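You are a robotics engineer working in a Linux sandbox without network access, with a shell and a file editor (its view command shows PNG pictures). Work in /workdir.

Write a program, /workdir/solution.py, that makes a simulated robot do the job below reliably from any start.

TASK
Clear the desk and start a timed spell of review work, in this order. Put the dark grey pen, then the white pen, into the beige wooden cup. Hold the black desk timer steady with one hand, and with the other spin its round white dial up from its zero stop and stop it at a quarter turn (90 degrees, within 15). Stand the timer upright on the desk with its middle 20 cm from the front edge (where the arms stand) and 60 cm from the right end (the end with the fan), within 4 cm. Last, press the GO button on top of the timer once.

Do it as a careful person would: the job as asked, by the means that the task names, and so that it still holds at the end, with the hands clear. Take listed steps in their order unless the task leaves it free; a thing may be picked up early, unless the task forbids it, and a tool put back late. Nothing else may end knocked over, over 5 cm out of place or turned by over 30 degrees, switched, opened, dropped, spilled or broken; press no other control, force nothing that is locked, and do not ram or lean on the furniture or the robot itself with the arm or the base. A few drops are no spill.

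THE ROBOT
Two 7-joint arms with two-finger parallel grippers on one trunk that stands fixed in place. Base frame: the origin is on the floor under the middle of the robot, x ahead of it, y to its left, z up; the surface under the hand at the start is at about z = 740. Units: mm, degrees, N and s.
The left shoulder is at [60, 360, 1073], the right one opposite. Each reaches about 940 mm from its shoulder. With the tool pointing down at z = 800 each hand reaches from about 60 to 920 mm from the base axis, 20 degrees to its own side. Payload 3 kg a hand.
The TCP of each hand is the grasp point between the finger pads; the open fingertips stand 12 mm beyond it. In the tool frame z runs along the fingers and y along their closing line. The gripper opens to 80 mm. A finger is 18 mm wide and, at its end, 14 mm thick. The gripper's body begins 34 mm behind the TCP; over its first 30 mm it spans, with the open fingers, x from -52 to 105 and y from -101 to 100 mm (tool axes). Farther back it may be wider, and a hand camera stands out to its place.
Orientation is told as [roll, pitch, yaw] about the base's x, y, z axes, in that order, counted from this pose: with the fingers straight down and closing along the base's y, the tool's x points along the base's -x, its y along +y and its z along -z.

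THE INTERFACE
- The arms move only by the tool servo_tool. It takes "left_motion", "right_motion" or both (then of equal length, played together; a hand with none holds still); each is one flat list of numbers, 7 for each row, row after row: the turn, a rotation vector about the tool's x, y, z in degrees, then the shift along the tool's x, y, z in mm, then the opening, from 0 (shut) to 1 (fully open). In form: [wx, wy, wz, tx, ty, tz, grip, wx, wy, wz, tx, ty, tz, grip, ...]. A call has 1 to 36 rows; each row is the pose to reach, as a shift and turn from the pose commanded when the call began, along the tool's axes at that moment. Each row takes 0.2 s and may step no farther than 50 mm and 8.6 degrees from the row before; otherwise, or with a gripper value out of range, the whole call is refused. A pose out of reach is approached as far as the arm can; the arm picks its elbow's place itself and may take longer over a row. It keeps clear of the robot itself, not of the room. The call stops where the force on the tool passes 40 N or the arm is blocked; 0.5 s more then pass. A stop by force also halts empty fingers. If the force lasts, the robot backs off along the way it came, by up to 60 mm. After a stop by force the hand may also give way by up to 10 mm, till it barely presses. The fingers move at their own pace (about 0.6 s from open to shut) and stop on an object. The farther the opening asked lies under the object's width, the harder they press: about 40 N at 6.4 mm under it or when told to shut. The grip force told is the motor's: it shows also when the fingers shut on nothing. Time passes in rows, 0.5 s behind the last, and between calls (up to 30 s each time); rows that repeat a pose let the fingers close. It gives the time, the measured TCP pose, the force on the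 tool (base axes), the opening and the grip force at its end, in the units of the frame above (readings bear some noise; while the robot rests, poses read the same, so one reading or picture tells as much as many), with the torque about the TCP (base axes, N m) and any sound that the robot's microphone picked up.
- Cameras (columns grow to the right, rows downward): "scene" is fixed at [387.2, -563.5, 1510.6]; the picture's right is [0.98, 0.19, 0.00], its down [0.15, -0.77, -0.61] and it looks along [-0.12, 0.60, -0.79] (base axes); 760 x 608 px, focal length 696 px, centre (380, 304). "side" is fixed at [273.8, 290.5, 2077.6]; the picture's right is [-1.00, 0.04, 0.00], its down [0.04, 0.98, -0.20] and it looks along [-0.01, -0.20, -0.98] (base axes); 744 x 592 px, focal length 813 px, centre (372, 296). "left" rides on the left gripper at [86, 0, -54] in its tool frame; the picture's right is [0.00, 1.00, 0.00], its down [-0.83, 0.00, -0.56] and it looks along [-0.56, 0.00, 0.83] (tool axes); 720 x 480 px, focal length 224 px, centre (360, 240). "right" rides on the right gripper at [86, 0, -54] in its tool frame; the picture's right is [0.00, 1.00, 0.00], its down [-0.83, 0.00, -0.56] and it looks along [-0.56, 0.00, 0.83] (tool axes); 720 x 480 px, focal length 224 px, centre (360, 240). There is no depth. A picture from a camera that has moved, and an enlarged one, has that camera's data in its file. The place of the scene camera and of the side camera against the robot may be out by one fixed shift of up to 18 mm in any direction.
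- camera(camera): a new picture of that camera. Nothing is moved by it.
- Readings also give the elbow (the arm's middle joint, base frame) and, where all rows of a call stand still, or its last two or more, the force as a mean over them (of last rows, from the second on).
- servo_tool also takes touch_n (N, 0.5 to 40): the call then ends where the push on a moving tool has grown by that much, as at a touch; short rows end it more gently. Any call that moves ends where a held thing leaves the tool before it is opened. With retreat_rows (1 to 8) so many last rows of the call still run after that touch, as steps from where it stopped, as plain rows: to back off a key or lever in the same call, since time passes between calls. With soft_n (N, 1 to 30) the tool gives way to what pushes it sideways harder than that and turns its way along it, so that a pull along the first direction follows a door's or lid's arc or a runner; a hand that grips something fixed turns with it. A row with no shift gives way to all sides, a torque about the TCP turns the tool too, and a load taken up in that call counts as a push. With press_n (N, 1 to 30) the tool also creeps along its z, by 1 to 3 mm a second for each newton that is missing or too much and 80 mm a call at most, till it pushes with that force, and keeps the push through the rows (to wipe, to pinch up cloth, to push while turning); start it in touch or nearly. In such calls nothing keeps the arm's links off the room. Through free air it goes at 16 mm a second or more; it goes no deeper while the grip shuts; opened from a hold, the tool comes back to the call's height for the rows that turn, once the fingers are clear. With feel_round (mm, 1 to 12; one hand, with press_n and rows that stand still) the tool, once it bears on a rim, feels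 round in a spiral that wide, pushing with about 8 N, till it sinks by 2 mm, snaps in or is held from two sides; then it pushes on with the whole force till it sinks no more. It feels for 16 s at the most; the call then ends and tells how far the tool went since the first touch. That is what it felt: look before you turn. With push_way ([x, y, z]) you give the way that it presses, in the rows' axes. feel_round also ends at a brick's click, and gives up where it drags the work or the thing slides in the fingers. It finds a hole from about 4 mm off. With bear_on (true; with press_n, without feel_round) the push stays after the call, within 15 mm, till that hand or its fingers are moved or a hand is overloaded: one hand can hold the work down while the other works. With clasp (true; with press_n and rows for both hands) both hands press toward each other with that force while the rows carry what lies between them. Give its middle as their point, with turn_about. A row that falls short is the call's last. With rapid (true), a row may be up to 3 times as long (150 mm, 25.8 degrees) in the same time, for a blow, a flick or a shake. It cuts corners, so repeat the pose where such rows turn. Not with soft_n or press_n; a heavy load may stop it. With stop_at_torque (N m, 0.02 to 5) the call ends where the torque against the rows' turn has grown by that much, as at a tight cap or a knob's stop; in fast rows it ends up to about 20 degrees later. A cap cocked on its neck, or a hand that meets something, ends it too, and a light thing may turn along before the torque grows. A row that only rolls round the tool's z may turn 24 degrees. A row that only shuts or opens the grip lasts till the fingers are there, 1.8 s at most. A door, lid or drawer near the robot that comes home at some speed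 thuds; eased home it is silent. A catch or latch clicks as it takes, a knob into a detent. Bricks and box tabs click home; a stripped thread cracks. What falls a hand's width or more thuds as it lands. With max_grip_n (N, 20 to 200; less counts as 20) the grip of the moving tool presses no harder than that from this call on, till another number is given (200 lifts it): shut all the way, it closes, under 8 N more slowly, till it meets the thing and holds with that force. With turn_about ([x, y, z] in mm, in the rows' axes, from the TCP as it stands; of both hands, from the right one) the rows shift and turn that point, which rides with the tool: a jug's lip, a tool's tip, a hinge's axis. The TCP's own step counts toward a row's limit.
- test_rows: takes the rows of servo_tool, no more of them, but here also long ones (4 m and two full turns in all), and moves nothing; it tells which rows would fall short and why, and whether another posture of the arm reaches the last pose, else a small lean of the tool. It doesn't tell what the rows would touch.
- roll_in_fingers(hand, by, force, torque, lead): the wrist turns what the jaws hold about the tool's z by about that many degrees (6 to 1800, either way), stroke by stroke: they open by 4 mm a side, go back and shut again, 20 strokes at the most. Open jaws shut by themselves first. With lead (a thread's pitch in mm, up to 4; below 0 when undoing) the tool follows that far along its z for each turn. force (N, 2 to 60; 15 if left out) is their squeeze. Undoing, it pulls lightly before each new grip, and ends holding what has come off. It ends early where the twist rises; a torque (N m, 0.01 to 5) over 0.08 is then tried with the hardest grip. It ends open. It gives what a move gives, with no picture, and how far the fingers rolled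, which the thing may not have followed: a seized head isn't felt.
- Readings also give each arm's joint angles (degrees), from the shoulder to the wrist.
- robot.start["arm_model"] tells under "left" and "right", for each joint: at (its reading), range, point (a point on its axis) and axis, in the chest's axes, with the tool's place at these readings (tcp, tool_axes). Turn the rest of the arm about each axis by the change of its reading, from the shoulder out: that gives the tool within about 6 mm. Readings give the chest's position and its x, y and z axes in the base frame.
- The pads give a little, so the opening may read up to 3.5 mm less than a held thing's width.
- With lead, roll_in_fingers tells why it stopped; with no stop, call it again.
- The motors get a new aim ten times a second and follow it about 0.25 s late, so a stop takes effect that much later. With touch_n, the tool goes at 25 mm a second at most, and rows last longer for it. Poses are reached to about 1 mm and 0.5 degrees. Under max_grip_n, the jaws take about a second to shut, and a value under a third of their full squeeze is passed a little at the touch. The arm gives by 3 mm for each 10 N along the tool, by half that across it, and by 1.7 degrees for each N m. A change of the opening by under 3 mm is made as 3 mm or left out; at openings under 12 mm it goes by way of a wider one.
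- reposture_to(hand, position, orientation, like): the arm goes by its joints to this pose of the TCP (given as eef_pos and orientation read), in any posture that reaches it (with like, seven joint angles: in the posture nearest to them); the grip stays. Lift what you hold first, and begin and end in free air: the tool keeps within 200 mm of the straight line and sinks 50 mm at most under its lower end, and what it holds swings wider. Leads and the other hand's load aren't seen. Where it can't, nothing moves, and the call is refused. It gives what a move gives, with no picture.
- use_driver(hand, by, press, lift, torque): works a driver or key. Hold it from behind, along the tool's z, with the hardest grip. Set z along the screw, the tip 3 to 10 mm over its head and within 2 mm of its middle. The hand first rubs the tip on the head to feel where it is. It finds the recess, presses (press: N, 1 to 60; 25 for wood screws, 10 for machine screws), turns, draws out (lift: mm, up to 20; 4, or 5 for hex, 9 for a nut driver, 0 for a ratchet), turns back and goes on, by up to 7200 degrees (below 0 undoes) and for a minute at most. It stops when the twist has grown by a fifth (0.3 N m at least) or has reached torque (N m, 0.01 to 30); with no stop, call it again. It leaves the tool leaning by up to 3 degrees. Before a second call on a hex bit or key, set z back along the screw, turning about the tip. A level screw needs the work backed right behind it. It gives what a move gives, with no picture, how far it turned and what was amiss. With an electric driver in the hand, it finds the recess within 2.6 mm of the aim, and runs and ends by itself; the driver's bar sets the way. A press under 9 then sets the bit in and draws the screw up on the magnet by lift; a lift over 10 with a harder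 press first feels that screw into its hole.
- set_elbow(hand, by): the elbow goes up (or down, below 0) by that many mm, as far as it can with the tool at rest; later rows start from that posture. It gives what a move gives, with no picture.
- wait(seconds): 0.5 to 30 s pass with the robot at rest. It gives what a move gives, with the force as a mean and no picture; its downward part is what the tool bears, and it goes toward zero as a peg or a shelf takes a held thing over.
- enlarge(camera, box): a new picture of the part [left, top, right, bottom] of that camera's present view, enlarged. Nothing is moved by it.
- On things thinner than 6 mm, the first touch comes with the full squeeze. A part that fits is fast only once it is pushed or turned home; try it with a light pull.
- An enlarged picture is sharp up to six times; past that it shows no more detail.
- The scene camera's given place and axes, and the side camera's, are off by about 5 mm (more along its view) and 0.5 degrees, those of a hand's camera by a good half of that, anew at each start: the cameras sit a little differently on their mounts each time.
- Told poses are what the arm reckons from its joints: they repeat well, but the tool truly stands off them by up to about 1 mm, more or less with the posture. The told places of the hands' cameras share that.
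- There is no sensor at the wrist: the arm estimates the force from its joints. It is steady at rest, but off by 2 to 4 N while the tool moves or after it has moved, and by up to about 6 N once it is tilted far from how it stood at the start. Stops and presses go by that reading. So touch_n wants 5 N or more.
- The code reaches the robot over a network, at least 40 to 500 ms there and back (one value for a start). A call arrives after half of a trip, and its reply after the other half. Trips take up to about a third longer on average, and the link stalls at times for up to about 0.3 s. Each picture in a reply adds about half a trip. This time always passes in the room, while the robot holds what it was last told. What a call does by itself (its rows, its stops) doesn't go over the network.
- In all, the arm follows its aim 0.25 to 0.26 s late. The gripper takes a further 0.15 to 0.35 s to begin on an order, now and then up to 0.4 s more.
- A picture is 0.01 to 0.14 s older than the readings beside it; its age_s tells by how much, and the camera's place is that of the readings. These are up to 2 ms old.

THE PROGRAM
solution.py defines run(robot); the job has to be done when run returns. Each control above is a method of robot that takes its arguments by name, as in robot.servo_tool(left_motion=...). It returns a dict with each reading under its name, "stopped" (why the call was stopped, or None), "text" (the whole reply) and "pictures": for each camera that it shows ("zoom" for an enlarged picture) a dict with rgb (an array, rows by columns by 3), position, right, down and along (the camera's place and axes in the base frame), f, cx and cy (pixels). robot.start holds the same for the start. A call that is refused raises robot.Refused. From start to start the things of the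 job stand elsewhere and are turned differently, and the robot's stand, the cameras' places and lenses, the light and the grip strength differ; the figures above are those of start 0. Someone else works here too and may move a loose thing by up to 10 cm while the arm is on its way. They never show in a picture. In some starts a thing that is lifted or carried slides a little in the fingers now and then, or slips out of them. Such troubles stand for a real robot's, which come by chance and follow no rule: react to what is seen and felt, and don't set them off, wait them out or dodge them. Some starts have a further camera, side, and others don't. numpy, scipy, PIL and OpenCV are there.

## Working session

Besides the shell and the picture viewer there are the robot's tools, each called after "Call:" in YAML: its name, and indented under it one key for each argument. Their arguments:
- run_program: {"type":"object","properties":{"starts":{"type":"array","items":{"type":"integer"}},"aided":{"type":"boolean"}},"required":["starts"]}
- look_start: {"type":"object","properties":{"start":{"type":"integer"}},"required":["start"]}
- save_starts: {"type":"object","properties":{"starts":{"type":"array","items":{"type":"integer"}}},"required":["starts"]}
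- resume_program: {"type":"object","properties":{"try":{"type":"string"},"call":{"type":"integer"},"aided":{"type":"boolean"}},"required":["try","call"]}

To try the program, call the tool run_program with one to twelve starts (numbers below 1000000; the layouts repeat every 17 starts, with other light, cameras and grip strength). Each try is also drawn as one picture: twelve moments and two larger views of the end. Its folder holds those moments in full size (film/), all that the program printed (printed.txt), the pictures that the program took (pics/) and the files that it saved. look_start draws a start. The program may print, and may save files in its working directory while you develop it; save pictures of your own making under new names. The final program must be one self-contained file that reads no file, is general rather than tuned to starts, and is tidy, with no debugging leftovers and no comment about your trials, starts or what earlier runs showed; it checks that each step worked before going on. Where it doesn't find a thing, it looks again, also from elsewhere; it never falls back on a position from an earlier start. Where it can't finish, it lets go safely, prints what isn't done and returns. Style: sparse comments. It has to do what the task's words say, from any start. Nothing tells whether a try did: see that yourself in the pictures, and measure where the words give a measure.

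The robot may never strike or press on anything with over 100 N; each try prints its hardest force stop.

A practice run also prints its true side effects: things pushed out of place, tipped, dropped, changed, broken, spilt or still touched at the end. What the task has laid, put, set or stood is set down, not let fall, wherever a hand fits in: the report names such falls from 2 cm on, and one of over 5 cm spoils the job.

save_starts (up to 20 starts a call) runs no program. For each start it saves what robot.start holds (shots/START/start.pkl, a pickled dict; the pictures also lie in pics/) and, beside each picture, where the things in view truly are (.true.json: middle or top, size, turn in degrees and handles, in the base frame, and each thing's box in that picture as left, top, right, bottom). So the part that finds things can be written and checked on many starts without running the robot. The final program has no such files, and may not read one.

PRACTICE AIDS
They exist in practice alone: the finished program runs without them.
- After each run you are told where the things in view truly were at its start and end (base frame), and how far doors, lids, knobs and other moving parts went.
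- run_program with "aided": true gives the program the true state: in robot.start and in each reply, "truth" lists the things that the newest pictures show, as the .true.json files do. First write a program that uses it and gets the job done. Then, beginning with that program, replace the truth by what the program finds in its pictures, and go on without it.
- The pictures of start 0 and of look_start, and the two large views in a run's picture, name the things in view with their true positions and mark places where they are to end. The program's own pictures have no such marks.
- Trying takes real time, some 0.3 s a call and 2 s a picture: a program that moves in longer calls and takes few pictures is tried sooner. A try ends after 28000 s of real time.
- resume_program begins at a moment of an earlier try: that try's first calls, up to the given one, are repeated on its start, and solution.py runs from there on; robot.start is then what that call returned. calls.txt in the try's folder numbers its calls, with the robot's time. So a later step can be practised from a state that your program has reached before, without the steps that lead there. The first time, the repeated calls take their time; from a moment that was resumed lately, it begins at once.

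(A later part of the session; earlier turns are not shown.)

```bash
cd /workdir; ls; ls dev; wc -l dev/*.py
```

```text
dev
lg.sh
mont.py
pics
pr.sh
runs
shots
solution.py
start0
summ.py
v
a_head.py
b_arm.py
build.sh
c_stub.py
d_job.py
e1.py
e2.py
e3.py
e4.py
e5.py
e6.py
kin.py
lib0.py
old_d_job1.py
t1.py
t2.py
t3.py
t4.py
t5.py
t6.py
t7.py
vis.py
z_truth.py
  149 dev/a_head.py
  162 dev/b_arm.py
    3 dev/c_stub.py
  464 dev/d_job.py
   19 dev/e1.py
   88 dev/e2.py
   40 dev/e3.py
   24 dev/e4.py
   24 dev/e5.py
   16 dev/e6.py
   60 dev/kin.py
   46 dev/lib0.py
  372 dev/old_d_job1.py
   22 dev/t1.py
   31 dev/t2.py
    7 dev/t3.py
   20 dev/t4.py
   34 dev/t5.py
   14 dev/t6.py
   23 dev/t7.py
   21 dev/vis.py
   93 dev/z_truth.py
 1732 total
```

```bash
cd /workdir/dev; cat a_head.py b_arm.py c_stub.py
```

```text
"""Pens into the cup, the timer's dial to a quarter turn, the timer to its place, GO."""
from collections import Counter, namedtuple
from contextlib import suppress

import cv2
import numpy as np
from scipy import ndimage
from scipy.spatial.transform import Rotation as Rot

DESK = 740.0
UP = np.array([0., 0., 1.])
HAND_DOWN = np.diag([-1., 1., -1.])
CAMERA = np.array([86., 0., -54.])

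Pen = namedtuple('Pen', 'name length width dark')
GREY_PEN = Pen('dark grey pen', 135., 8.5, True)
WHITE_PEN = Pen('white pen', 122., 10., False)

CUP_RADIUS, CUP_INNER, CUP_HEIGHT, CUP_FLOOR = 31., 26., 85., 6.

# The timer's frame: origin under its middle, x toward the display's end, the face toward -y, z up.
TIMER_SIZE = np.array([125., 45., 83.])
TIMER_ROUNDING = 9.
DIAL = np.array([-28., -27., 44.])
DIAL_RADIUS, KNOB_RADIUS, KNOB_FRONT = 25., 11., -45.
BUTTON = np.array([30., 0., 85.])

DIAL_GOAL = 90.
GOAL_FROM_FRONT, GOAL_FROM_END = 200., 600.


class Failed(Exception):
    """An attempt at a step came to nothing."""


class Slipped(Failed):
    """The held thing has left the fingers."""


# ---------------------------------------------------------------- geometry

def unit(v):
    v = np.asarray(v, float)
    return v / np.linalg.norm(v, axis=-1, keepdims=True)


def heading(degrees):
    a = np.radians(degrees)
    return np.stack([np.cos(a), np.sin(a), np.zeros_like(a)], -1)


def bearing(v):
    return np.degrees(np.arctan2(v[1], v[0]))


def wrap(degrees):
    return (degrees + 180) % 360 - 180


def pose(place=(0, 0, 0), turn=np.eye(3)):
    T = np.eye(4)
    T[:3, :3], T[:3, 3] = turn, place
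    return T


def shift(*by):
    return pose(np.ravel(by))


def spin(axis, degrees):
    return pose(turn=Rot.from_euler(axis, degrees, degrees=True).as_matrix())


def frame(z, x):
    """Axes with this z, and an x as near as can be to the given one."""
    z = unit(z)
    x = unit(x - z * np.dot(x, z))
    return np.column_stack([x, np.cross(z, x), z])


def apply(T, points):
    return np.asarray(points) @ T[:3, :3].T + T[:3, 3]


def difference(A, B):
    """Turn (degrees) and shift (mm) from pose A to pose B, in A's axes."""
    D = np.linalg.inv(A) @ B
    return Rot.from_matrix(D[:3, :3]).as_rotvec(degrees=True), D[:3, 3]


def apart(A, B):
    turn, move = difference(A, B)
    return np.linalg.norm(move), np.linalg.norm(turn)


def between(A, B, part):
    turn, move = difference(A, B)
    return A @ pose(move * part, Rot.from_rotvec(turn * part, degrees=True).as_matrix())


def line(A, B, count=5):
    return [between(A, B, part) for part in np.linspace(0, 1, count)]


def ring(radius, height, count=24):
    return radius * heading(np.arange(count) * 360 / count) + height * UP


def box_skin(box, step):
    grid = np.stack(np.meshgrid(*[np.linspace(a, b, int((b - a) / step) + 2) for a, b in box], indexing='ij'), -1)
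    outside = np.ones(grid.shape[:3], bool)
    outside[1:-1, 1:-1, 1:-1] = False
    return grid[outside]


def hand_boxes(gap):
    """Fingers (the first four), body, back box, camera, stalk and wrist, as limits along the tool's axes."""
    g = gap / 2
    return np.array([[-9, 9, g, g + 14, -7, 12], [-9, 9, -g - 14, -g, -7, 12],
                     [-11, 11, g + 4, g + 25, -34, -7], [-11, 11, -g - 25, -g - 4, -34, -7],
                     [-21, 21, -102, 102, -126, -34], [-52, -21, -18, 18, -82, -44],
                     [74, 111, -14, 14, -83, -48], [21, 74, -6, 6, -98, -70],
                     [-46, 46, -46, 46, -260, -92], [-70, 0, 20, 92, -155, -108]], float).reshape(-1, 3, 2)


def hand_skin(gap, step=12):
    return np.vstack([box_skin(box, step) for box in hand_boxes(gap)])


def box_distance(boxes, points):
    beyond = np.maximum(boxes[:, None, :, 0] - points, points - boxes[:, None, :, 1])
    return np.sqrt((np.maximum(beyond, 0) ** 2).sum(2).min(initial=1e6))


def segment(a, b, step=5):
    return np.linspace(a, b, int(np.linalg.norm(np.subtract(b, a)) / step) + 2)


def nearest(a, b):
    return np.linalg.norm(a[:, None] - b, axis=2).min(initial=1e3)


TIMER_BOX = np.column_stack([-TIMER_SIZE * [.5, .5, 0], TIMER_SIZE * [.5, .5, 1]])
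DIAL_BOX = np.array([DIAL[0] + [-KNOB_RADIUS, KNOB_RADIUS] * np.ones(2), [KNOB_FRONT, TIMER_BOX[1, 0]],
                     DIAL[2] + [-KNOB_RADIUS, KNOB_RADIUS] * np.ones(2)])
TIMER_SKIN = np.vstack([box_skin(TIMER_BOX, 12), box_skin(DIAL_BOX, 12)])
CUP_SKIN = np.vstack([ring(CUP_RADIUS, z) for z in np.linspace(0, CUP_HEIGHT, 8)])


# ---------------------------------------------------------------- arms

class Chain:
    """Kinematics of one arm, for many postures at once."""

    def __init__(self, start, side):
        model = start['arm_model'][side]
        origin, axes = np.array(start['chest position']), np.array(start['chest axes'])
        self.at = np.array(model['at'])
        self.low, self.high = np.array(model['range']).T
        self.points = origin + np.array(model['point']) @ axes
        self.axes = unit(np.array(model['axis']) @ axes)
        tool = np.array(model['tool_axes']) @ axes
        self.tool = pose(origin + np.array(model['tcp']) @ axes, frame(tool[2], tool[0]))

    def forward(self, q):
        """Tool poses, joint places and joint axes."""
        T = np.tile(np.eye(4), (len(q), 1, 1))
        points, axes = [], []
        for i in range(7):
            points.append(T[:, :3, :3] @ self.points[i] + T[:, :3, 3])
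            axes.append(T[:, :3, :3] @ self.axes[i])
            turn = Rot.from_rotvec(np.radians(q[:, i] - self.at[i])[:, None] * self.axes[i])
            T[:, :3, :3] = T[:, :3, :3] @ turn.as_matrix()
            T[:, :3, 3] = points[-1] - T[:, :3, :3] @ self.points[i]
        return T @ self.tool, np.stack(points, 1), np.stack(axes, 1)

    def seed(self, poses):
        out = poses[:, :3, 3] - 200 * poses[:, :3, 2] - self.points[0]
        q = np.tile([0., 0., 0., 120., 0., 60., 0.], (len(poses), 1))
        q[:, 0] = bearing(out.T) * self.axes[0, 2]
        tools, _, axes = self.forward(q)
        twist = Rot.from_matrix(poses[:, :3, :3] @ tools[:, :3, :3].transpose(0, 2, 1)).as_quat()
        roll = 2 * np.degrees(np.arctan2((twist[:, :3] * axes[:, 6]).sum(1), twist[:, 3]))
        middle = (self.low[6] + self.high[6]) / 2
        q[:, 6] = np.clip(middle + wrap(roll - middle), self.low[6], self.high[6])
        return q

    def inverse(self, poses, q, rounds):
        """Elbow-up postures near q, and their ease: degrees to a joint limit or a singularity, -1 if out of reach."""
        for k in range(rounds):
            tools, points, axes = self.forward(q)
            turn = Rot.from_matrix(poses[:, :3, :3] @ tools[:, :3, :3].transpose(0, 2, 1)).as_rotvec()
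            miss = np.hstack([(poses[:, :3, 3] - tools[:, :3, 3]) / 300, turn])
            Jt = np.concatenate([np.cross(axes, tools[:, None, :3, 3] - points) / 300, axes], 2)
            J = Jt.transpose(0, 2, 1)
            relax = np.maximum(self.low + 30 - q, 0) - np.maximum(q - self.high + 30, 0)
            relax -= q * [0, 0, 0.4, 0, 0.05, 0, 0]
            relax = np.radians(relax)[..., None] * (0.5 if k < rounds - 4 else 0)
            step = Jt @ np.linalg.solve(J @ Jt + 1e-3 * np.eye(6), miss[..., None] - J @ relax) + relax
            step = np.degrees(step[..., 0])
            q = np.clip(q + step / np.maximum(1, np.abs(step).max(1, keepdims=True) / 25), self.low, self.high)
        ease = np.minimum(np.minimum(q - self.low, self.high - q).min(1), 110 * np.linalg.svd(J, compute_uv=False)[:, -1])
        return q, np.where(np.abs(miss).max(1) < 0.005, ease, -1)

    def track(self, paths, q=None):
        """Postures along each path of poses, and each path's least ease."""
        paths = np.asarray(paths)
        if q is None:
            q = self.inverse(paths[:, 0], self.seed(paths[:, 0]), 30)[0]
        q = np.broadcast_to(q, (len(paths), 7))
        postures, eases = [], []
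        for k in range(paths.shape[1]):
            q, ease = self.inverse(paths[:, k], q, 10)
            postures.append(q)
            eases.append(ease)
        return np.stack(postures, 1), np.min(eases, 0)


class Arm:
    def __init__(self, robot, side, readings):
        self.robot, self.side, self.readings = robot, side, readings
        self.sign = 1 if side == 'left' else -1
        self.chain = Chain(robot.start, side)
        self.opening = min(self.gap, 80.)
        self.load = None

    @property
    def tool(self):
        turn = Rot.from_euler('xyz', self.readings[self.side + '_orientation'], degrees=True).as_matrix()
        return pose(self.readings[self.side + '_eef_pos'], turn @ HAND_DOWN)

    @property
    def joints(self):
        return np.array(self.readings[self.side + '_joint angles'], float)

    @property
    def gap(self):
        return self.readings[self.side + '_finger_gap']

    def holds(self, width):
        return abs(self.gap - width) < 4 and self.readings[self.side + '_finger_force'] > 8

    def elbow(self, q):
        return self.chain.forward(q[None])[1][0, 3]

    def links(self, q):
        """Centres of balls of about 68 mm radius that cover wrist and forearm."""
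        points = self.chain.forward(np.atleast_2d(q))[1]
        return points[:, 4, None] + np.array([0, .15, .3, .5])[:, None] * (points[:, 3] - points[:, 4])[:, None]

    def room(self, poses, postures, obstacles, gap, load=()):
        """Least distance of hand, load and forearm from the obstacles, and of hand and forearm from the desk."""
        boxes = np.concatenate([hand_boxes(gap), np.reshape(load, (-1, 3, 2))])
        corners = np.vstack([box_skin(box, 1e3) for box in hand_boxes(gap)[4:]])
        columns = segment(*(self.chain.points[0] * [1, -1, 0] + np.outer([DESK, DESK + 650], UP)), 50)
        least = 1e3
        for T, balls in zip(poses, self.links(postures)):
            near = obstacles[np.linalg.norm(obstacles - apply(T, [0, 0, -70]), axis=1) < 260]
            least = min(least, box_distance(boxes, (near - T[:3, 3]) @ T[:3, :3]), apply(T, corners)[:, 2].min() - DESK,
                        nearest(balls, obstacles) - 68, balls[:, 2].min() - 68 - DESK, nearest(balls, columns) - 290)
        return least

    def send(self, poses, **options):
        start = self.tool
        rows = [[*np.concatenate(difference(start, T)), self.opening / 80] for T in poses]
        reply = self.robot.servo_tool(**{self.side + '_motion': np.ravel(rows).tolist()}, **options)
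        self.readings.update(reply)
        if 'left the tool' in (reply['stopped'] or ''):
            raise Slipped('it slipped out of the fingers')
        return reply

    def follow(self, path, mm=40, degrees=8, **options):
        """Goes through the poses, easing in and out, and returns why it was stopped, or None."""
        path = [self.tool, *path]
        steps = [max(np.divide(apart(A, B), (mm, degrees))) + 1e-6 for A, B in zip(path, path[1:])]
        marks = np.concatenate([[0], np.cumsum(steps)])
        count = int(np.ceil(marks[-1])) + (2 if marks[-1] > 0.3 else 0)
        pace = np.minimum(np.minimum(np.arange(count) + 1, count - np.arange(count)) / 3, 1)
        spots = np.interp(np.cumsum(pace) / pace.sum() * marks[-1], marks, np.arange(len(path)))
        poses = [between(path[k], path[k + 1], spot - k) for spot in spots for k in [min(int(spot), len(path) - 2)]]
        while poses:
            count = 1
            while count < min(36, len(poses)) and apart(self.tool, poses[count])[1] < 160:
                count += 1
            reply = self.send(poses[:count], **options)
            if reply['stopped']:
                return reply['stopped']
            distance, angle = apart(self.tool, poses[count - 1])
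            if distance > 8 or angle > 3:
                return 'the arm fell short'
            poses = poses[count:]
        return None

    def go(self, *path, **options):
        stopped = self.follow(path, **options)
        if stopped:
            raise Failed(f'the {self.side} arm did not get through: {stopped}')

    def grip(self, opening, **options):
        self.opening = float(opening)
        self.send([self.tool], **options)

    def rise(self, by):
        self.follow([shift(0, 0, by) @ self.tool])

    def look(self, box=None):
        if box is None:
            return View(self.robot.camera(camera=self.side)['pictures'][self.side], self)
        return View(self.robot.enlarge(camera=self.side, box=box)['pictures']['zoom'], self)


class View:
    def __init__(self, picture, arm=None):
        self.picture = picture
```

```bash
cd /workdir/dev; cat d_job.py
```

```text
# ---------------------------------------------------------------- the job

def pen_grip(centre, along, pen, end, lean):
    """Tool pose that pinches a lying pen near its top end, fingertips on the desk; `along` points to its other end."""
    s, c = np.sin(np.radians(lean)), np.cos(np.radians(lean))
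    place = centre - along * (pen.length / 2 - end)
    return pose([*place[:2], DESK + 12 * c + 9 * s + 0.6], frame(along * s - UP * c, along))


def timer_grip(at, lean, camera_side):
    """Tool pose, in the timer's frame, that holds it from above and beside the dial."""
    return pose([at, 0, 60], frame([-np.sin(np.radians(lean)), 0, -np.cos(np.radians(lean))], [-camera_side, 0, 0]))


def knob_grip(roll, away=0):
    """Tool pose, in the timer's frame, on the knob; rolls from 0 to 90 keep it off the holding hand."""
    return pose([DIAL[0], KNOB_FRONT - 1 - away, DIAL[2]], frame([0, 1, 0], [0, 0, -1])) @ spin('z', roll + 5)


def camera_pose(place, target, yaw):
    """Tool pose that puts the hand's camera at this place, with the target in the free part of its picture."""
    return pose(place, frame(np.subtract(target, place), heading(yaw) + 0.01 * UP)) @ spin('y', 14) @ shift(-CAMERA)


def standing(place, yaw, height=0):
    return shift(place[0], place[1], DESK + height) @ spin('z', yaw)


def carry_path(A, B, height, long_way):
    """Poses of the timer from A to B, upright and at a height over the desk in between."""
    turn = wrap(bearing(B[:3, 0]) - bearing(A[:3, 0]))
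    if long_way:
        turn -= np.copysign(360, turn)
    way = [standing(A[:2, 3] + part * (B[:2, 3] - A[:2, 3]), bearing(A[:3, 0]) + part * turn, height)
           for part in np.linspace(0, 1, 13)]
    return [A, between(A, way[0], 0.5), *way, between(way[-1], B, 0.5), B]


def merit(room, ease):
    """Worth of a plan by its clearance and its ease; minus infinity where either is too small."""
    return min(room, 25) + min(ease, 25) if room >= 6 and ease >= 6 else -np.inf


class Job:
    def __init__(self, robot):
        self.robot = robot
        self.readings = dict(robot.start)
        self.arms = [Arm(robot, side, self.readings) for side in ('left', 'right')]
        self.desk = self.cup = self.timer = None
        self.clutter = np.zeros((0, 3))
        self.lying, self.in_cup = {}, {}
        self.dial_set = self.started = False
        self.tried = Counter()

    def other(self, arm):
        return self.arms[1 - self.arms.index(arm)]

    def park_pose(self, arm):
        return pose([340, 720 * arm.sign, DESK + 400], HAND_DOWN)

    def obstacles(self, *without):
        found = [self.clutter]
        if self.timer is not None and 'timer' not in without:
            found.append(apply(self.timer, TIMER_SKIN))
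        if self.cup is not None and 'cup' not in without:
            found.append(self.cup + CUP_SKIN)
            found += [self.cup + segment(*ends) for ends in self.in_cup.values()]
        return np.vstack(found)

    def body(self, arm):
        balls = arm.links(arm.joints)[0][:, None] + 68 * unit(box_skin([[-1, 1]] * 3, 1.5))
        return np.vstack([apply(arm.tool, hand_skin(arm.gap, 20)), *balls])

    def travel(self, arm, goal, posture=None, load=(), without=(), mm=40):
        """Swings the arm to a pose, over whatever stands in the way."""
        if posture is None:
            postures, ease = arm.chain.track([[goal]])
            if ease[0] < 0:
                raise Failed('that place is out of reach')
            posture = postures[0, 0]
        postures = np.linspace(arm.joints, posture, 25)
        path = arm.chain.forward(postures)[0]
        path[0], path[-1] = arm.tool, goal
        obstacles = np.vstack([self.obstacles(*without), self.body(self.other(arm))])
        rooms = [arm.room([T], [q], obstacles, arm.opening, load) for T, q in ((path[0], postures[0]), (goal, posture))]
        for floor in DESK + np.arange(0, 420, 40):
            raised = [shift(0, 0, max(0, floor - T[2, 3])) @ T for T in path]
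            lifted = np.array([arm.chain.inverse(np.array(raised), postures, 6)[0]])[0]
            if arm.room(raised, lifted, obstacles, arm.opening, load) >= min(25, min(rooms) - 3):
                break
        else:
            raise Failed('there is no clear way')
        stopped = arm.follow([*raised, goal], mm=mm)
        if stopped not in (None, 'the arm fell short'):
            raise Failed(f'the {arm.side} arm was stopped: {stopped}')
        if stopped:
            self.reposture(arm, goal, posture)
        elif goal[2, 3] > DESK + 330 and np.linalg.norm(arm.elbow(arm.joints) - arm.elbow(posture)) > 200:
            with suppress(self.robot.Refused):
                self.reposture(arm, goal, posture)

    def reposture(self, arm, goal, posture):
        """Where the rows lead the arm into a dead end, it goes by its joints, high over the desk."""
        arm.rise(max(0, DESK + 330 - arm.tool[2, 3]))
        high = shift(0, 0, max(0, DESK + 330 - goal[2, 3])) @ goal
        angles = Rot.from_matrix(high[:3, :3] @ HAND_DOWN).as_euler('xyz', degrees=True)
        self.readings.update(self.robot.reposture_to(hand=arm.side, position=high[:3, 3].tolist(),
                                                     orientation=angles.tolist(), like=posture.tolist()))
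        arm.go(goal)

    def park(self, arm):
        if apart(arm.tool, self.park_pose(arm))[0] > 20:
            self.travel(arm, self.park_pose(arm), mm=48)

    # ------------------------------------------------------------ pens

    def plan_pen(self, pen):
        """Best way to take the pen so that it can go into the cup: the arm, the grip's figures and a posture."""
        centre, along = self.lying[pen]
        obstacles = self.obstacles()
        options = [(way * along, end, lean) for way in (1, -1) for end in (24, 32) for lean in (40, 30, 18, 5)]
        paths = np.array([[shift(0, 0, z) @ pen_grip(centre, way, pen, end, lean) for z in (70, 35, 0)]
                          for way, end, lean in options])
        plans = []
        for arm in self.arms:
            for (way, end, lean), path, q, ease in zip(options, paths, *arm.chain.track(paths)):
                if ease >= 6:
                    score = merit(arm.room(path, q, obstacles, 28), ease) - abs(lean - 30) / 3 - end / 3
                    score += arm.sign * (centre[1] + self.cup[1]) / 50 - 12 * self.tried[pen, arm.side, way[0] > 0]
                    plans.append((score, arm, (way, end, lean), path[-1], q[0]))
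        best = (-np.inf,)
        for score, arm, option, grip, q in sorted(plans, key=lambda plan: -plan[0]):
            if score + 55 > best[0]:
                ends = apply(np.linalg.inv(grip), centre + np.outer([1, -1], option[0]) * pen.length / 2)
                score += min(55, self.plan_insertion(arm, ends)[0])
                if score > best[0]:
                    best = score, arm, option, q
        return best[1:] or None

    def plan_insertion(self, arm, ends):
        """Best way into the cup for a pen whose low and top end lie so in the hand: score, path and first posture."""
        axis = unit(ends[0] - ends[1])
        lowest = np.clip(CUP_HEIGHT + 27 - ends[0] @ axis, CUP_FLOOR + 4, CUP_FLOOR + 16)
        others = np.vstack([np.zeros((0, 3)), *[segment(*other, 3) for other in self.in_cup.values()]])
        offsets = np.vstack([np.zeros(3), ring(11, 0, 8)])
        slacks, paths = [], []
        for azimuth in range(0, 360, 20):
            for tilt in (8, 16):
                down = -heading(azimuth) * np.sin(np.radians(tilt)) - UP * np.cos(np.radians(tilt))
                turn = frame(down, heading(azimuth)) @ frame(axis, UP).T
                heights = np.linspace(155, lowest, 37)
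                ways = offsets[:, None] + 50 * UP + np.outer(heights - 50, down / down[2])
                rooms = [min(CUP_INNER - 5 - np.linalg.norm(way[heights < CUP_HEIGHT, :2], axis=1).max(),
                             nearest(way, others) - 9) for way in ways]
                slacks.append(min(max(rooms), 8))
                paths.append([pose(self.cup + tip - turn @ ends[0], turn) for tip in ways[np.argmax(rooms), [0, 13, 24, 36]]])
        obstacles = np.vstack([self.obstacles('cup'), self.cup + others])
        bonuses = 2. * np.array(slacks)
        if not self.in_cup:
            # The pen will lean away from the hand, so either hand should be able to come the same way next.
            bonuses += np.minimum(self.other(arm).chain.track(np.array(paths)[:, -1:])[1] - 25, 0) / 2
        best = -np.inf, None, None
        for bonus, path, q, ease in zip(bonuses, paths, *arm.chain.track(paths)):
            if merit(25, ease) + bonus > best[0]:
                room = min(arm.room(path, q, obstacles, 26), 2 * arm.room(path[-1:], q[-1:], self.cup + CUP_SKIN, 26))
                if merit(room, ease) + bonus > best[0]:
                    best = merit(room, ease) + bonus, path, q[0]
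        return best

    def take_pen(self, pen):
        """Picks the pen up; returns the arm and where the pen's low and top end lie in its hand."""
        plan = self.plan_pen(pen)
        if plan is None:
            raise Failed('the pen cannot be taken where it lies')
        arm, (along, end, lean), posture = plan
        self.tried[pen, arm.side, along[0] > 0] += 1
        self.park(self.other(arm))
        arm.opening = 28
        centre = self.lying[pen][0]
        self.travel(arm, shift(0, 0, 70) @ pen_grip(centre, along, pen, end, lean), posture)
        for height in (25, 10):
            centre, along = self.check_pen(arm, pen, centre, along)
            grip = pen_grip(centre, along, pen, end, lean)
            if height > 10:
                arm.go(shift(0, 0, height) @ grip)
        arm.follow([shift(0, 0, 15) @ grip, shift(0, 0, 5) @ grip], mm=5, touch_n=5)
        if arm.tool[2, 3] < grip[2, 3] + 7:
            arm.follow([shift(0, 0, -2.5) @ grip], mm=1.5, touch_n=5)
        if arm.tool[2, 3] > grip[2, 3] + 4:
            raise Failed('the hand met something above the pen')
        arm.rise(0.7)
        arm.grip(0)
        if not arm.holds(pen.width - 1):
            raise Failed('the fingers missed the pen')
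        meant = apply(np.linalg.inv(arm.tool), centre + np.outer([1, -1], along) * pen.length / 2)
        ends = self.held_pen(arm, pen, meant)
        if np.linalg.norm(ends - meant, axis=1).max() > 12:
            raise Failed('the pen was caught in the wrong place')
        arm.load = pen, ends
        arm.go(shift(0, 0, 100) @ arm.tool, mm=25)
        return arm

    def pen_shifted(self, arm):
        pen, was = arm.load
        if not arm.holds(pen.width - 1):
            raise Slipped('the pen is no longer in the fingers')
        arm.load = pen, self.held_pen(arm, pen, was)
        return np.linalg.norm(arm.load[1][0] - was[0]) > 3

    def insert_pen(self, arm):
        """One try at lowering the held pen to the cup's floor; tells whether it stands there."""
        self.pen_shifted(arm)
        ends = arm.load[1]
        _, path, posture = self.plan_insertion(arm, ends)
        if path is None:
            raise Failed('there is no way into the cup')
        self.travel(arm, path[0], posture, np.column_stack([ends.min(0) - 5, ends.max(0) + 5]), mm=30)
        if self.pen_shifted(arm):
            return False
        meant = self.cup
        for stage in (1, 2, 3):
            goal = shift(self.cup - meant) @ path[stage]
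            arm.follow([goal], mm=5, touch_n=5)
            if apart(arm.tool, goal)[0] > (12 if stage == 3 else 4) or stage == 1 and self.pen_shifted(arm):
                break
            if not self.check_cup(arm):
                break
        else:
            return True
        arm.go(shift(self.cup - meant) @ path[0], mm=20)
        self.survey()
        return False

    def put_in_cup(self, pen):
        self.survey()
        if pen in self.lying:
            arm = self.take_pen(pen)
            if not any(self.insert_pen(arm) for _ in range(5)):
                raise Failed('the pen does not go in')
            arm.grip(26)
            arm.load = None
            arm.go(arm.tool @ shift(0, 0, -45), mm=15)
            arm.rise(90)
        self.look_into_cup(pen)
        return pen in self.in_cup

    # ------------------------------------------------------------ timer

    def plan_stations(self, turner, obstacles):
        """Poses of the timer, tipped back just over the desk, at which this hand can turn the dial; best first."""
        goal = self.desk.goal
        stations = [standing(goal + [x, y, 0], 90 + turner.sign * (90 + swing), 26) @ spin('x', -40)
                    for x in (-100, -50, 0) for y in (-200, -100, 0, 100, 200, 300) for swing in (-40, -20, 0, 20, 40, 60)
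                    if np.hypot(x, y) > 80]
        grips = [knob_grip(90, 70), knob_grip(45, 70), knob_grip(0, 70), *[knob_grip(roll) for roll in (0, 22, 45, 68, 90)]]
        paths = np.array([[station @ grip for grip in grips] for station in stations])
        postures, eases = turner.chain.track(paths)
        plans = []
        for station, path, q, ease in zip(stations, paths, postures, eases):
            if ease >= 10:
                score = merit(turner.room(path, q, obstacles, 40), ease) - np.linalg.norm(station[:2, 3] - goal[:2]) / 40
                if score > -np.inf:
                    plans.append((score, station, q[0]))
        return sorted(plans, key=lambda plan: -plan[0])

    def plan_carry(self, arm, grip, start, ends, obstacles, posture=None):
        """Best way to carry the timer to one of these poses: score, the timer's path and the postures."""
        options = [(end, height, long_way) for end in range(len(ends)) for height in (20, 170) for long_way in (False, True)]
        routes = [carry_path(start, ends[end], height, long_way) for end, height, long_way in options]
        postures, eases = arm.chain.track(np.array(routes) @ grip, posture)
        best = -np.inf, None, None, None
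        for (end, height, long_way), route, q, ease in zip(options, routes, postures, eases):
            cost = height / 6 + 4 * long_way + end / 4
            if merit(25, ease) - cost > best[0]:
                rooms = [box_distance(np.array([TIMER_BOX, DIAL_BOX]), apply(np.linalg.inv(T), obstacles)) for T in route]
                room = min(min(rooms[3:]) + 5, rooms[0] + 15, arm.room(np.array(route) @ grip, q, obstacles, 60))
                if merit(room, ease) - cost > best[0]:
                    best = merit(room, ease) - cost, end, route, q
        return best

    def rest_poses(self, yaw):
        return [standing(self.desk.goal + by, yaw + turn) for by in (np.zeros(3), *ring(18, 0, 4)) for turn in (0, 30, -30, 70, -70)]

    def plan_timer(self):
        obstacles = self.obstacles('timer')
        best = (-np.inf,)
        for holder in self.arms:
            stations = self.plan_stations(self.other(holder), obstacles)[:24]
            for at, lean, camera_side in [(*hold, side) for hold in ((35, 20), (41, 0)) for side in (1, -1)] if stations else ():
                grip = timer_grip(at, lean, camera_side)
                path = [shift(0, 0, z) @ self.timer @ grip for z in (90, 45, 0)]
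                postures, ease = holder.chain.track([path])
                score = merit(holder.room(path, postures[0], obstacles, 76), ease[0]) + lean / 5 + 2 * camera_side
                if score == -np.inf:
                    continue
                there, k, route, q = self.plan_carry(holder, grip, self.timer, [s[1] for s in stations], obstacles, postures[0, -1])
                if route is None:
                    continue
                rests = self.rest_poses(bearing(route[-1][:3, 0]))[:5]
                score += there + stations[k][0] + max(0, self.plan_carry(holder, grip, route[-1], rests, obstacles, q[-1])[0])
                if score > best[0]:
                    best = score, holder, grip, postures[0, 0], stations[k][1:]
        return best[1:] or None

    def timer_shifted(self, arm):
        """Sees anew how the timer sits in the hand."""
        if not arm.holds(TIMER_SIZE[1]):
            raise Slipped('the timer is no longer in the fingers')
        was = arm.load[1]
        arm.load = 'timer', self.held_timer(arm, was)
        self.timer = arm.tool @ np.linalg.inv(arm.load[1])
        return max(apart(was, arm.load[1])) > 3

    def carry(self, arm, ends):
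        """Takes the held timer to the best of these poses, or to above it if it is on the desk."""
        grip = arm.load[1]
        route = self.plan_carry(arm, grip, arm.tool @ np.linalg.inv(grip), ends, self.obstacles('timer'), arm.joints)[2]
        if route is None:
            raise Failed('there is no way to carry the timer')
        end = shift(0, 0, max(0, DESK + 20 - route[-1][2, 3])) @ route[-1]
        arm.go(*[T @ grip for T in (*route[1:-2], end)], mm=20, degrees=5)
        for _ in range(3):
            if not self.timer_shifted(arm):
                break
            arm.go(end @ arm.load[1], mm=10, degrees=3)

    def take_timer(self, arm, grip, posture):
        self.park(self.other(arm))
        arm.opening = 76
        self.travel(arm, shift(0, 0, 90) @ self.timer @ grip, posture)
        self.check_timer(arm)
        arm.go(shift(0, 0, 42) @ self.timer @ grip, mm=20)
        self.check_timer(arm)
        arm.go(shift(0, 0, 38) @ self.timer @ grip, self.timer @ grip, mm=5, touch_n=5)
        self.check_timer(arm)
        if apart(arm.tool, self.timer @ grip)[0] > 7:
            raise Failed('the timer is not between the fingers as it should be')
        arm.grip(TIMER_SIZE[1] - 6)
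        if not arm.holds(TIMER_SIZE[1]):
            raise Failed('the fingers missed the timer')
        arm.load = 'timer', grip
        self.timer_shifted(arm)

    def set_down_timer(self, arm):
        for _ in range(3):
            arm.follow([shift(0, 0, DESK - 6 - self.timer[2, 3]) @ arm.tool], mm=4, touch_n=6)
            self.timer_shifted(arm)
            if apply(self.timer, TIMER_SKIN)[:, 2].min() < DESK + 4:
                break
        arm.grip(76)
        arm.load = None
        arm.rise(90)

    def turn_dial(self, holder, turner, posture):
        turner.opening = 40
        self.travel(turner, self.timer @ knob_grip(90, 130), posture)
        for _ in range(4):
            timer, angle = self.read_dial(holder, turner)
            if abs(angle - DIAL_GOAL) < 5:
                break
            turn = np.clip(DIAL_GOAL - angle, -90, 92)
            first = 0 if turn > 0 else -turn
            turner.go(timer @ knob_grip(first, 70), timer @ knob_grip(first, 30))
            turner.go(timer @ knob_grip(first), mm=5, touch_n=6)
            turner.grip(2 * KNOB_RADIUS - 4)
            if not turner.holds(2 * KNOB_RADIUS):
                raise Failed('the fingers missed the knob')
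            turner.go(turner.tool @ spin('z', turn), degrees=4)
            turner.grip(40)
            turner.go(turner.tool @ shift(0, 0, -70), mm=20)
        else:
            raise Failed('the dial does not come to its mark')
        self.dial_set = True
        turner.go(turner.tool @ shift(0, 0, -60))
        self.park(turner)

    def set_timer(self):
        plan = self.plan_timer()
        if plan is None:
            raise Failed('the timer cannot be taken where it stands')
        holder, grip, posture, (station, turner_posture) = plan
        self.take_timer(holder, grip, posture)
        if not self.dial_set:
            self.carry(holder, [station])
            if apart(grip, holder.load[1])[0] < 8:
                self.turn_dial(holder, self.other(holder), turner_posture)
        self.carry(holder, self.rest_poses(bearing(station[:3, 0])))
        self.set_down_timer(holder)

    def best_pose(self, paths, gap, *without):
        """Of these short paths, the one that suits either arm best: the arm, the path and its first posture."""
        obstacles = self.obstacles(*without)
        plans = [(merit(arm.room(path, q, obstacles, gap), ease) - np.abs(q[0] - arm.joints).max() / 30, arm, path, q[0])
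                 for arm in self.arms for path, q, ease in zip(paths, *arm.chain.track(paths)) if ease >= 6]
        best = max(plans, key=lambda plan: plan[0], default=(-np.inf,))
        if best[0] == -np.inf:
            raise Failed('neither hand gets there')
        return best[1:]

    def visit(self, paths, gap, *without):
        arm, path, posture = self.best_pose(np.array(paths), gap, *without)
        self.park(self.other(arm))
        arm.opening = gap
        self.travel(arm, path[0], posture)
        return arm, path

    def look_at_dial(self):
        arm, _ = self.visit([[self.timer @ camera_pose(DIAL + [0, -110, 120], DIAL, yaw)] for yaw in range(0, 360, 45)], 80)
        self.check_timer(arm)
        self.dial_set = abs(self.standing_dial(arm) - DIAL_GOAL) < 10

    def press_go(self):
        arm, path = self.visit([[shift(0, 0, z) @ self.timer @ pose(BUTTON + 12 * UP, frame(-UP, heading(yaw))) for z in (60, 0)]
                                for yaw in (0, 30, 150, 180, 210, 330, 60, 120, 240, 300)], 0, 'timer')
        grip = np.linalg.inv(self.timer) @ path[-1]
        self.check_timer(arm)
        arm.go(shift(0, 0, 14) @ self.timer @ grip, mm=20)
        self.check_timer(arm)
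        arm.follow([shift(0, 0, 10) @ self.timer @ grip, shift(0, 0, -8) @ self.timer @ grip], mm=2, touch_n=10)
        self.started = 'click' in str(self.readings.get('heard'))
        arm.rise(100)

    def in_place(self):
        return self.timer[2, 2] > 0.98 and np.linalg.norm((self.timer[:3, 3] - self.desk.goal)[:2]) < 27

    def tend_timer(self):
        """Does what the timer needs next; tells whether nothing was left to do."""
        self.survey()
        if self.timer[2, 2] < 0.98:
            raise Failed('the timer lies')
        if not (self.dial_set and self.in_place()):
            self.set_timer()
        elif not self.started:
            self.look_at_dial()
            if self.dial_set:
                self.press_go()
        else:
            return True
        return False

    def let_go(self):
        for arm in sorted(self.arms, key=lambda arm: arm.load is not None):
            if arm.load and arm.load[0] == 'timer' and arm.holds(TIMER_SIZE[1]):
                self.set_down_timer(arm)
            arm.load = None
            arm.grip(max(arm.opening, min(80, arm.gap + 20)))
            if arm.tool[2, 2] > -0.3:
                arm.follow([arm.tool @ shift(0, 0, -70)], mm=20)
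            arm.rise(max(0, DESK + 220 - arm.tool[2, 3]))

    def attempt(self, tries, step, *arguments):
        for _ in range(tries):
            try:
                if step(*arguments):
                    return True
            except (Failed, self.robot.Refused) as trouble:
                self.note(step.__name__, trouble)
                self.let_go()
        return False


def run(robot):
    job = Job(robot)
    print(job.attempt(4, job.put_in_cup, GREY_PEN), job.attempt(4, job.put_in_cup, WHITE_PEN), job.attempt(7, job.tend_timer))
```

```bash
cd /workdir/dev; cat z_truth.py; cat build.sh; cat vis.py; cat ../mont.py; cat ../lg.sh
```

```text
import pickle, time
np.set_printoptions(precision=1, suppress=True, linewidth=160)
KNOWN = {}; COUNT = [0]
def snap(job, arm, name, box=None, extra=None):
    o = job.robot.camera(camera=arm.side) if box is None else job.robot.enlarge(camera=arm.side, box=box)
    d = dict(o['pictures'][arm.side if box is None else 'zoom'])
    for t in o.get('truth', []):
        KNOWN[t['name'] + (str(int(t['size'][0])) if t['name'] == 'pen' else '')] = t
    d.update(truth=dict(KNOWN), tool=arm.tool, gap=arm.gap, side=arm.side, extra=extra, other=job.other(arm).tool)
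    COUNT[0] += 1
    pickle.dump(d, open('p%02d_%s.pkl' % (COUNT[0], name.replace(' ', '_')), 'wb'))
def true_timer():
    t = KNOWN['desk timer']; c = np.array(t['centre'])
    z = -unit(KNOWN['timer start button']['axis']); y = unit(KNOWN['timer dial']['axis'])
    R = frame(z, np.cross(y, z)); return pose(c - z * 41.7, R)
def true_pen(pen):
    t = KNOWN['pen%d' % pen.length]; return np.array(t['centre']), heading(t['yaw'])
def incl(pen):
    t = KNOWN['pen%d' % pen.length]; return np.degrees(np.arcsin(np.clip((t['foot_top_z'][1] - t['foot_top_z'][0] - 8) / (pen.length - 3), 0, 1)))
def true_ends(pen, cup):
    t = KNOWN['pen%d' % pen.length]; c = np.array(t['centre']); s = np.sin(np.radians(incl(pen)))
    out = unit((c - cup) * [1, 1, 0] + 1e-3); h = heading(t['yaw']); h = h * np.sign(h @ out)
    d = h * np.sqrt(1 - s * s) + UP * s
    return c - cup + np.outer([-1, 1], d) * pen.length / 2
def refresh(job):
    job.timer = true_timer(); job.cup = np.array([*KNOWN['wooden pen cup']['centre'][:2], DESK])
    job.lying = {p: true_pen(p) for p in (GREY_PEN, WHITE_PEN) if p not in job.in_cup and 'pen%d' % p.length in KNOWN}
LOG = open('log.txt', 'w')
def log(job, *a): print(job.readings['clock'], *a, file=LOG, flush=True)
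def note(job, *a):
    print(job.readings['clock'], *a); log(job, 'TROUBLE', *a, [x.tool[:3, 3] for x in job.arms], [x.gap for x in job.arms])
def survey(job):
    for arm in sorted(job.arms, key=lambda arm: arm.sign * arm.tool[1, 3]):
        if arm.load is None: arm.opening = 80
        job.travel(arm, pose([370, -40 + 310 * arm.sign, 1130], HAND_DOWN), mm=48)
    for arm in job.arms: snap(job, arm, 'survey')
    refresh(job)
    if any(a.load for a in job.arms): job.lying = {}
    job.lying = {p: v for p, v in job.lying.items() if incl(p) < 30}
    top = np.array(KNOWN['desk front strip']['top'])
    job.desk = namedtuple('D', 'goal')(top + [70, -300, 0])
    log(job, 'survey timer', job.timer[:3, 3], 'up', job.timer[:3, 2], 'front', -job.timer[:3, 1], 'dial', KNOWN['timer dial']['now'], 'cup', job.cup, [v[0] for v in job.lying.values()])
def check_pen(job, arm, pen, centre, along):
    snap(job, arm, 'penhover', extra=(pen.length, centre, along)); c, a = true_pen(pen)
    if np.linalg.norm(c - centre) > 15: raise Failed('pen moved %s' % (c - centre))
    return c, a * np.sign(a @ along)
def held_pen(job, arm, pen, was):
    snap(job, arm, 'heldpen', extra=(pen.length, was)); t = KNOWN['pen%d' % pen.length]
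    c = apply(np.linalg.inv(arm.tool), t['centre']); grip = was[0] + (was[1] - was[0]) * (-was[0] @ (was[1] - was[0])) / pen.length ** 2
    r = np.linalg.norm(c - grip); r0 = np.linalg.norm(was.mean(0) - grip)
    d = unit((c - grip) * [1, 0, 1]) if np.linalg.norm(c - was.mean(0)) > 2.5 else unit(was[0] - was[1])
    ends = c * [1, 0, 1] + np.outer([1, -1], d) * pen.length / 2 if np.linalg.norm(c - was.mean(0)) > 2.5 else was
    log(job, 'heldpen', arm.side, c - was.mean(0), round(incl(pen)), round(np.degrees(np.arcsin(abs(arm.tool[2, :3] @ unit(was[0] - was[1]))))), arm.gap, arm.joints.round())
    return ends
def check_cup(job, arm):
    snap(job, arm, 'cupcheck', extra=job.cup); cup = np.array([*KNOWN['wooden pen cup']['centre'][:2], DESK])
    if np.linalg.norm(cup - job.cup) > 8: log(job, 'CUP MOVED', cup - job.cup, arm.tool[:3, 3]); print('cup moved'); return False
    job.cup = cup; return True
def look_into_cup(job, pen):
    job.in_cup[pen] = np.array([[0, 0, 6.], [0, 0, 140]])
    arm, _ = job.visit([[camera_pose(job.cup + 270 * UP, job.cup, yaw)] for yaw in range(0, 360, 45)], 80)
    snap(job, arm, 'cuptop', [240, 80, 480, 240], extra=(pen.length, job.cup)); t = KNOWN['pen%d' % pen.length]
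    if incl(pen) > 40: job.in_cup[pen] = true_ends(pen, job.cup); log(job, 'in cup', job.in_cup[pen].round().tolist(), t['foot_top_z'])
    else: del job.in_cup[pen]; log(job, 'NOT in cup')
def check_timer(job, arm):
    snap(job, arm, 'timerhover', extra=job.timer); old = job.timer; job.timer = true_timer()
    if apart(old, job.timer)[0] > 15: raise Failed('timer moved %s' % (job.timer[:3, 3] - old[:3, 3]))
def held_timer(job, arm, was):
    snap(job, arm, 'heldtimer', extra=was); g = np.linalg.inv(true_timer()) @ arm.tool
    log(job, 'heldtimer', arm.side, arm.tool[:3, 3], *difference(np.linalg.inv(was), np.linalg.inv(g)), arm.gap, arm.joints.round())
    return g if max(apart(was, g)) > 2.5 else was
def read_dial(job, holder, turner):
    for roll in (90, 0):
        turner.go(job.timer @ knob_grip(roll, 70)); snap(job, turner, 'dial', extra=job.timer)
    log(job, 'dial', KNOWN['timer dial']['now'], difference(job.timer, true_timer()), turner.joints.round())
    return true_timer(), KNOWN['timer dial']['now']
def standing_dial(job, arm):
    snap(job, arm, 'standdial', [240, 80, 480, 240], extra=job.timer); return KNOWN['timer dial']['now']
for f in (survey, check_pen, check_cup, check_timer, read_dial, note, held_pen, held_timer, look_into_cup, standing_dial): setattr(Job, f.__name__, f)

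_send = Arm.send
def send(arm, poses, **options):
    try: r = _send(arm, poses, **options)
    finally:
        r = arm.readings
        if r.get('stopped'): print(r['clock'], 'STOP', arm.side, arm.tool[:3, 3], r[arm.side + '_force'], options, r['stopped'][:70], arm.joints.round(), file=LOG, flush=True)
    return r
Arm.send = send

_rep = Job.reposture
def reposture(job, arm, goal, posture):
    log(job, 'REPOSTURE', arm.side, arm.tool[:3, 3], goal[:3, 3], arm.joints.round(), posture.round()); _rep(job, arm, goal, posture)
Job.reposture = reposture
#!/bin/sh
# build.sh part... -> ../solution.py
cd /workdir/dev; : > ../solution.py
for p in "$@"; do cat $p >> ../solution.py; printf '\n\n' >> ../solution.py; done
import pickle,cv2,numpy as np
from scipy.spatial.transform import Rotation as Rot
DOWN=np.diag([-1.,1,-1])
def load(p): return pickle.load(open(p,'rb'))
def proj(d,P):
    q=np.asarray(P,float)-d['position']
    z=q@d['along']
    return np.stack([d['cx']+d['f']*(q@d['right'])/z,d['cy']+d['f']*(q@d['down'])/z],-1)
def pose(st,h): return np.array(st[h+'_eef_pos']),Rot.from_euler('xyz',st[h+'_orientation'],degrees=True).as_matrix()@DOWN
def plane(d,o,a,b,ra,rb,s,grid=20):
    A,B=np.meshgrid(np.arange(ra[0],ra[1],1/s),np.arange(rb[0],rb[1],1/s))
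    uv=proj(d,np.asarray(o)+A[...,None]*np.asarray(a)+B[...,None]*np.asarray(b)).astype(np.float32)-0.5
    im=cv2.remap(d['rgb'],uv[...,0],uv[...,1],cv2.INTER_CUBIC)
    if grid:
        ov=im.copy()
        for x in range(int(np.ceil(ra[0]/grid))*grid,int(ra[1]),grid):
            X=int((x-ra[0])*s);cv2.line(ov,(X,0),(X,im.shape[0]),(255,0,0),1);cv2.putText(im,str(x),(X+2,12),0,.4,(0,0,255),1);cv2.putText(ov,str(x),(X+2,12),0,.4,(0,0,255),1)
        for y in range(int(np.ceil(rb[0]/grid))*grid,int(rb[1]),grid):
            Y=int((y-rb[0])*s);cv2.line(ov,(0,Y),(im.shape[1],Y),(255,0,0),1);cv2.putText(im,str(y),(2,Y-2),0,.4,(0,0,255),1);cv2.putText(ov,str(y),(2,Y-2),0,.4,(0,0,255),1)
        im=cv2.addWeighted(im,.65,ov,.35,0)
    return im
import sys,pickle,numpy as np,cv2
def mont(ims,cols,path,scale=1.0):
    ims=[cv2.resize(i,None,fx=scale,fy=scale,interpolation=cv2.INTER_AREA) if scale!=1 else i for i in ims]
    h=max(i.shape[0] for i in ims);w=max(i.shape[1] for i in ims)
    rows=(len(ims)+cols-1)//cols
    o=np.zeros((rows*h,cols*w,3),np.uint8)
    for k,i in enumerate(ims):
        o[k//cols*h:k//cols*h+i.shape[0],k%cols*w:k%cols*w+i.shape[1]]=i
    cv2.imwrite(path,o[...,::-1])
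if __name__=='__main__':
    cam=sys.argv[1]
    ims=[]
    for s in sys.argv[3:]:
        d=pickle.load(open(f'shots/{s}/start.pkl','rb'))
        im=d['pictures'][cam]['rgb'].copy()
        cv2.putText(im,s,(10,40),0,1.3,(255,0,0),3)
        ims.append(im)
    mont(ims,3,sys.argv[2],0.7)
#!/bin/sh
# lg.sh run pattern
grep -v "STOP.*touch_n" $1/log.txt | grep -E "$2" | sed 's/array//g; s/  */ /g; s/\. / /g; s/\[ /[/g' | cut -c1-${3:-200}
```

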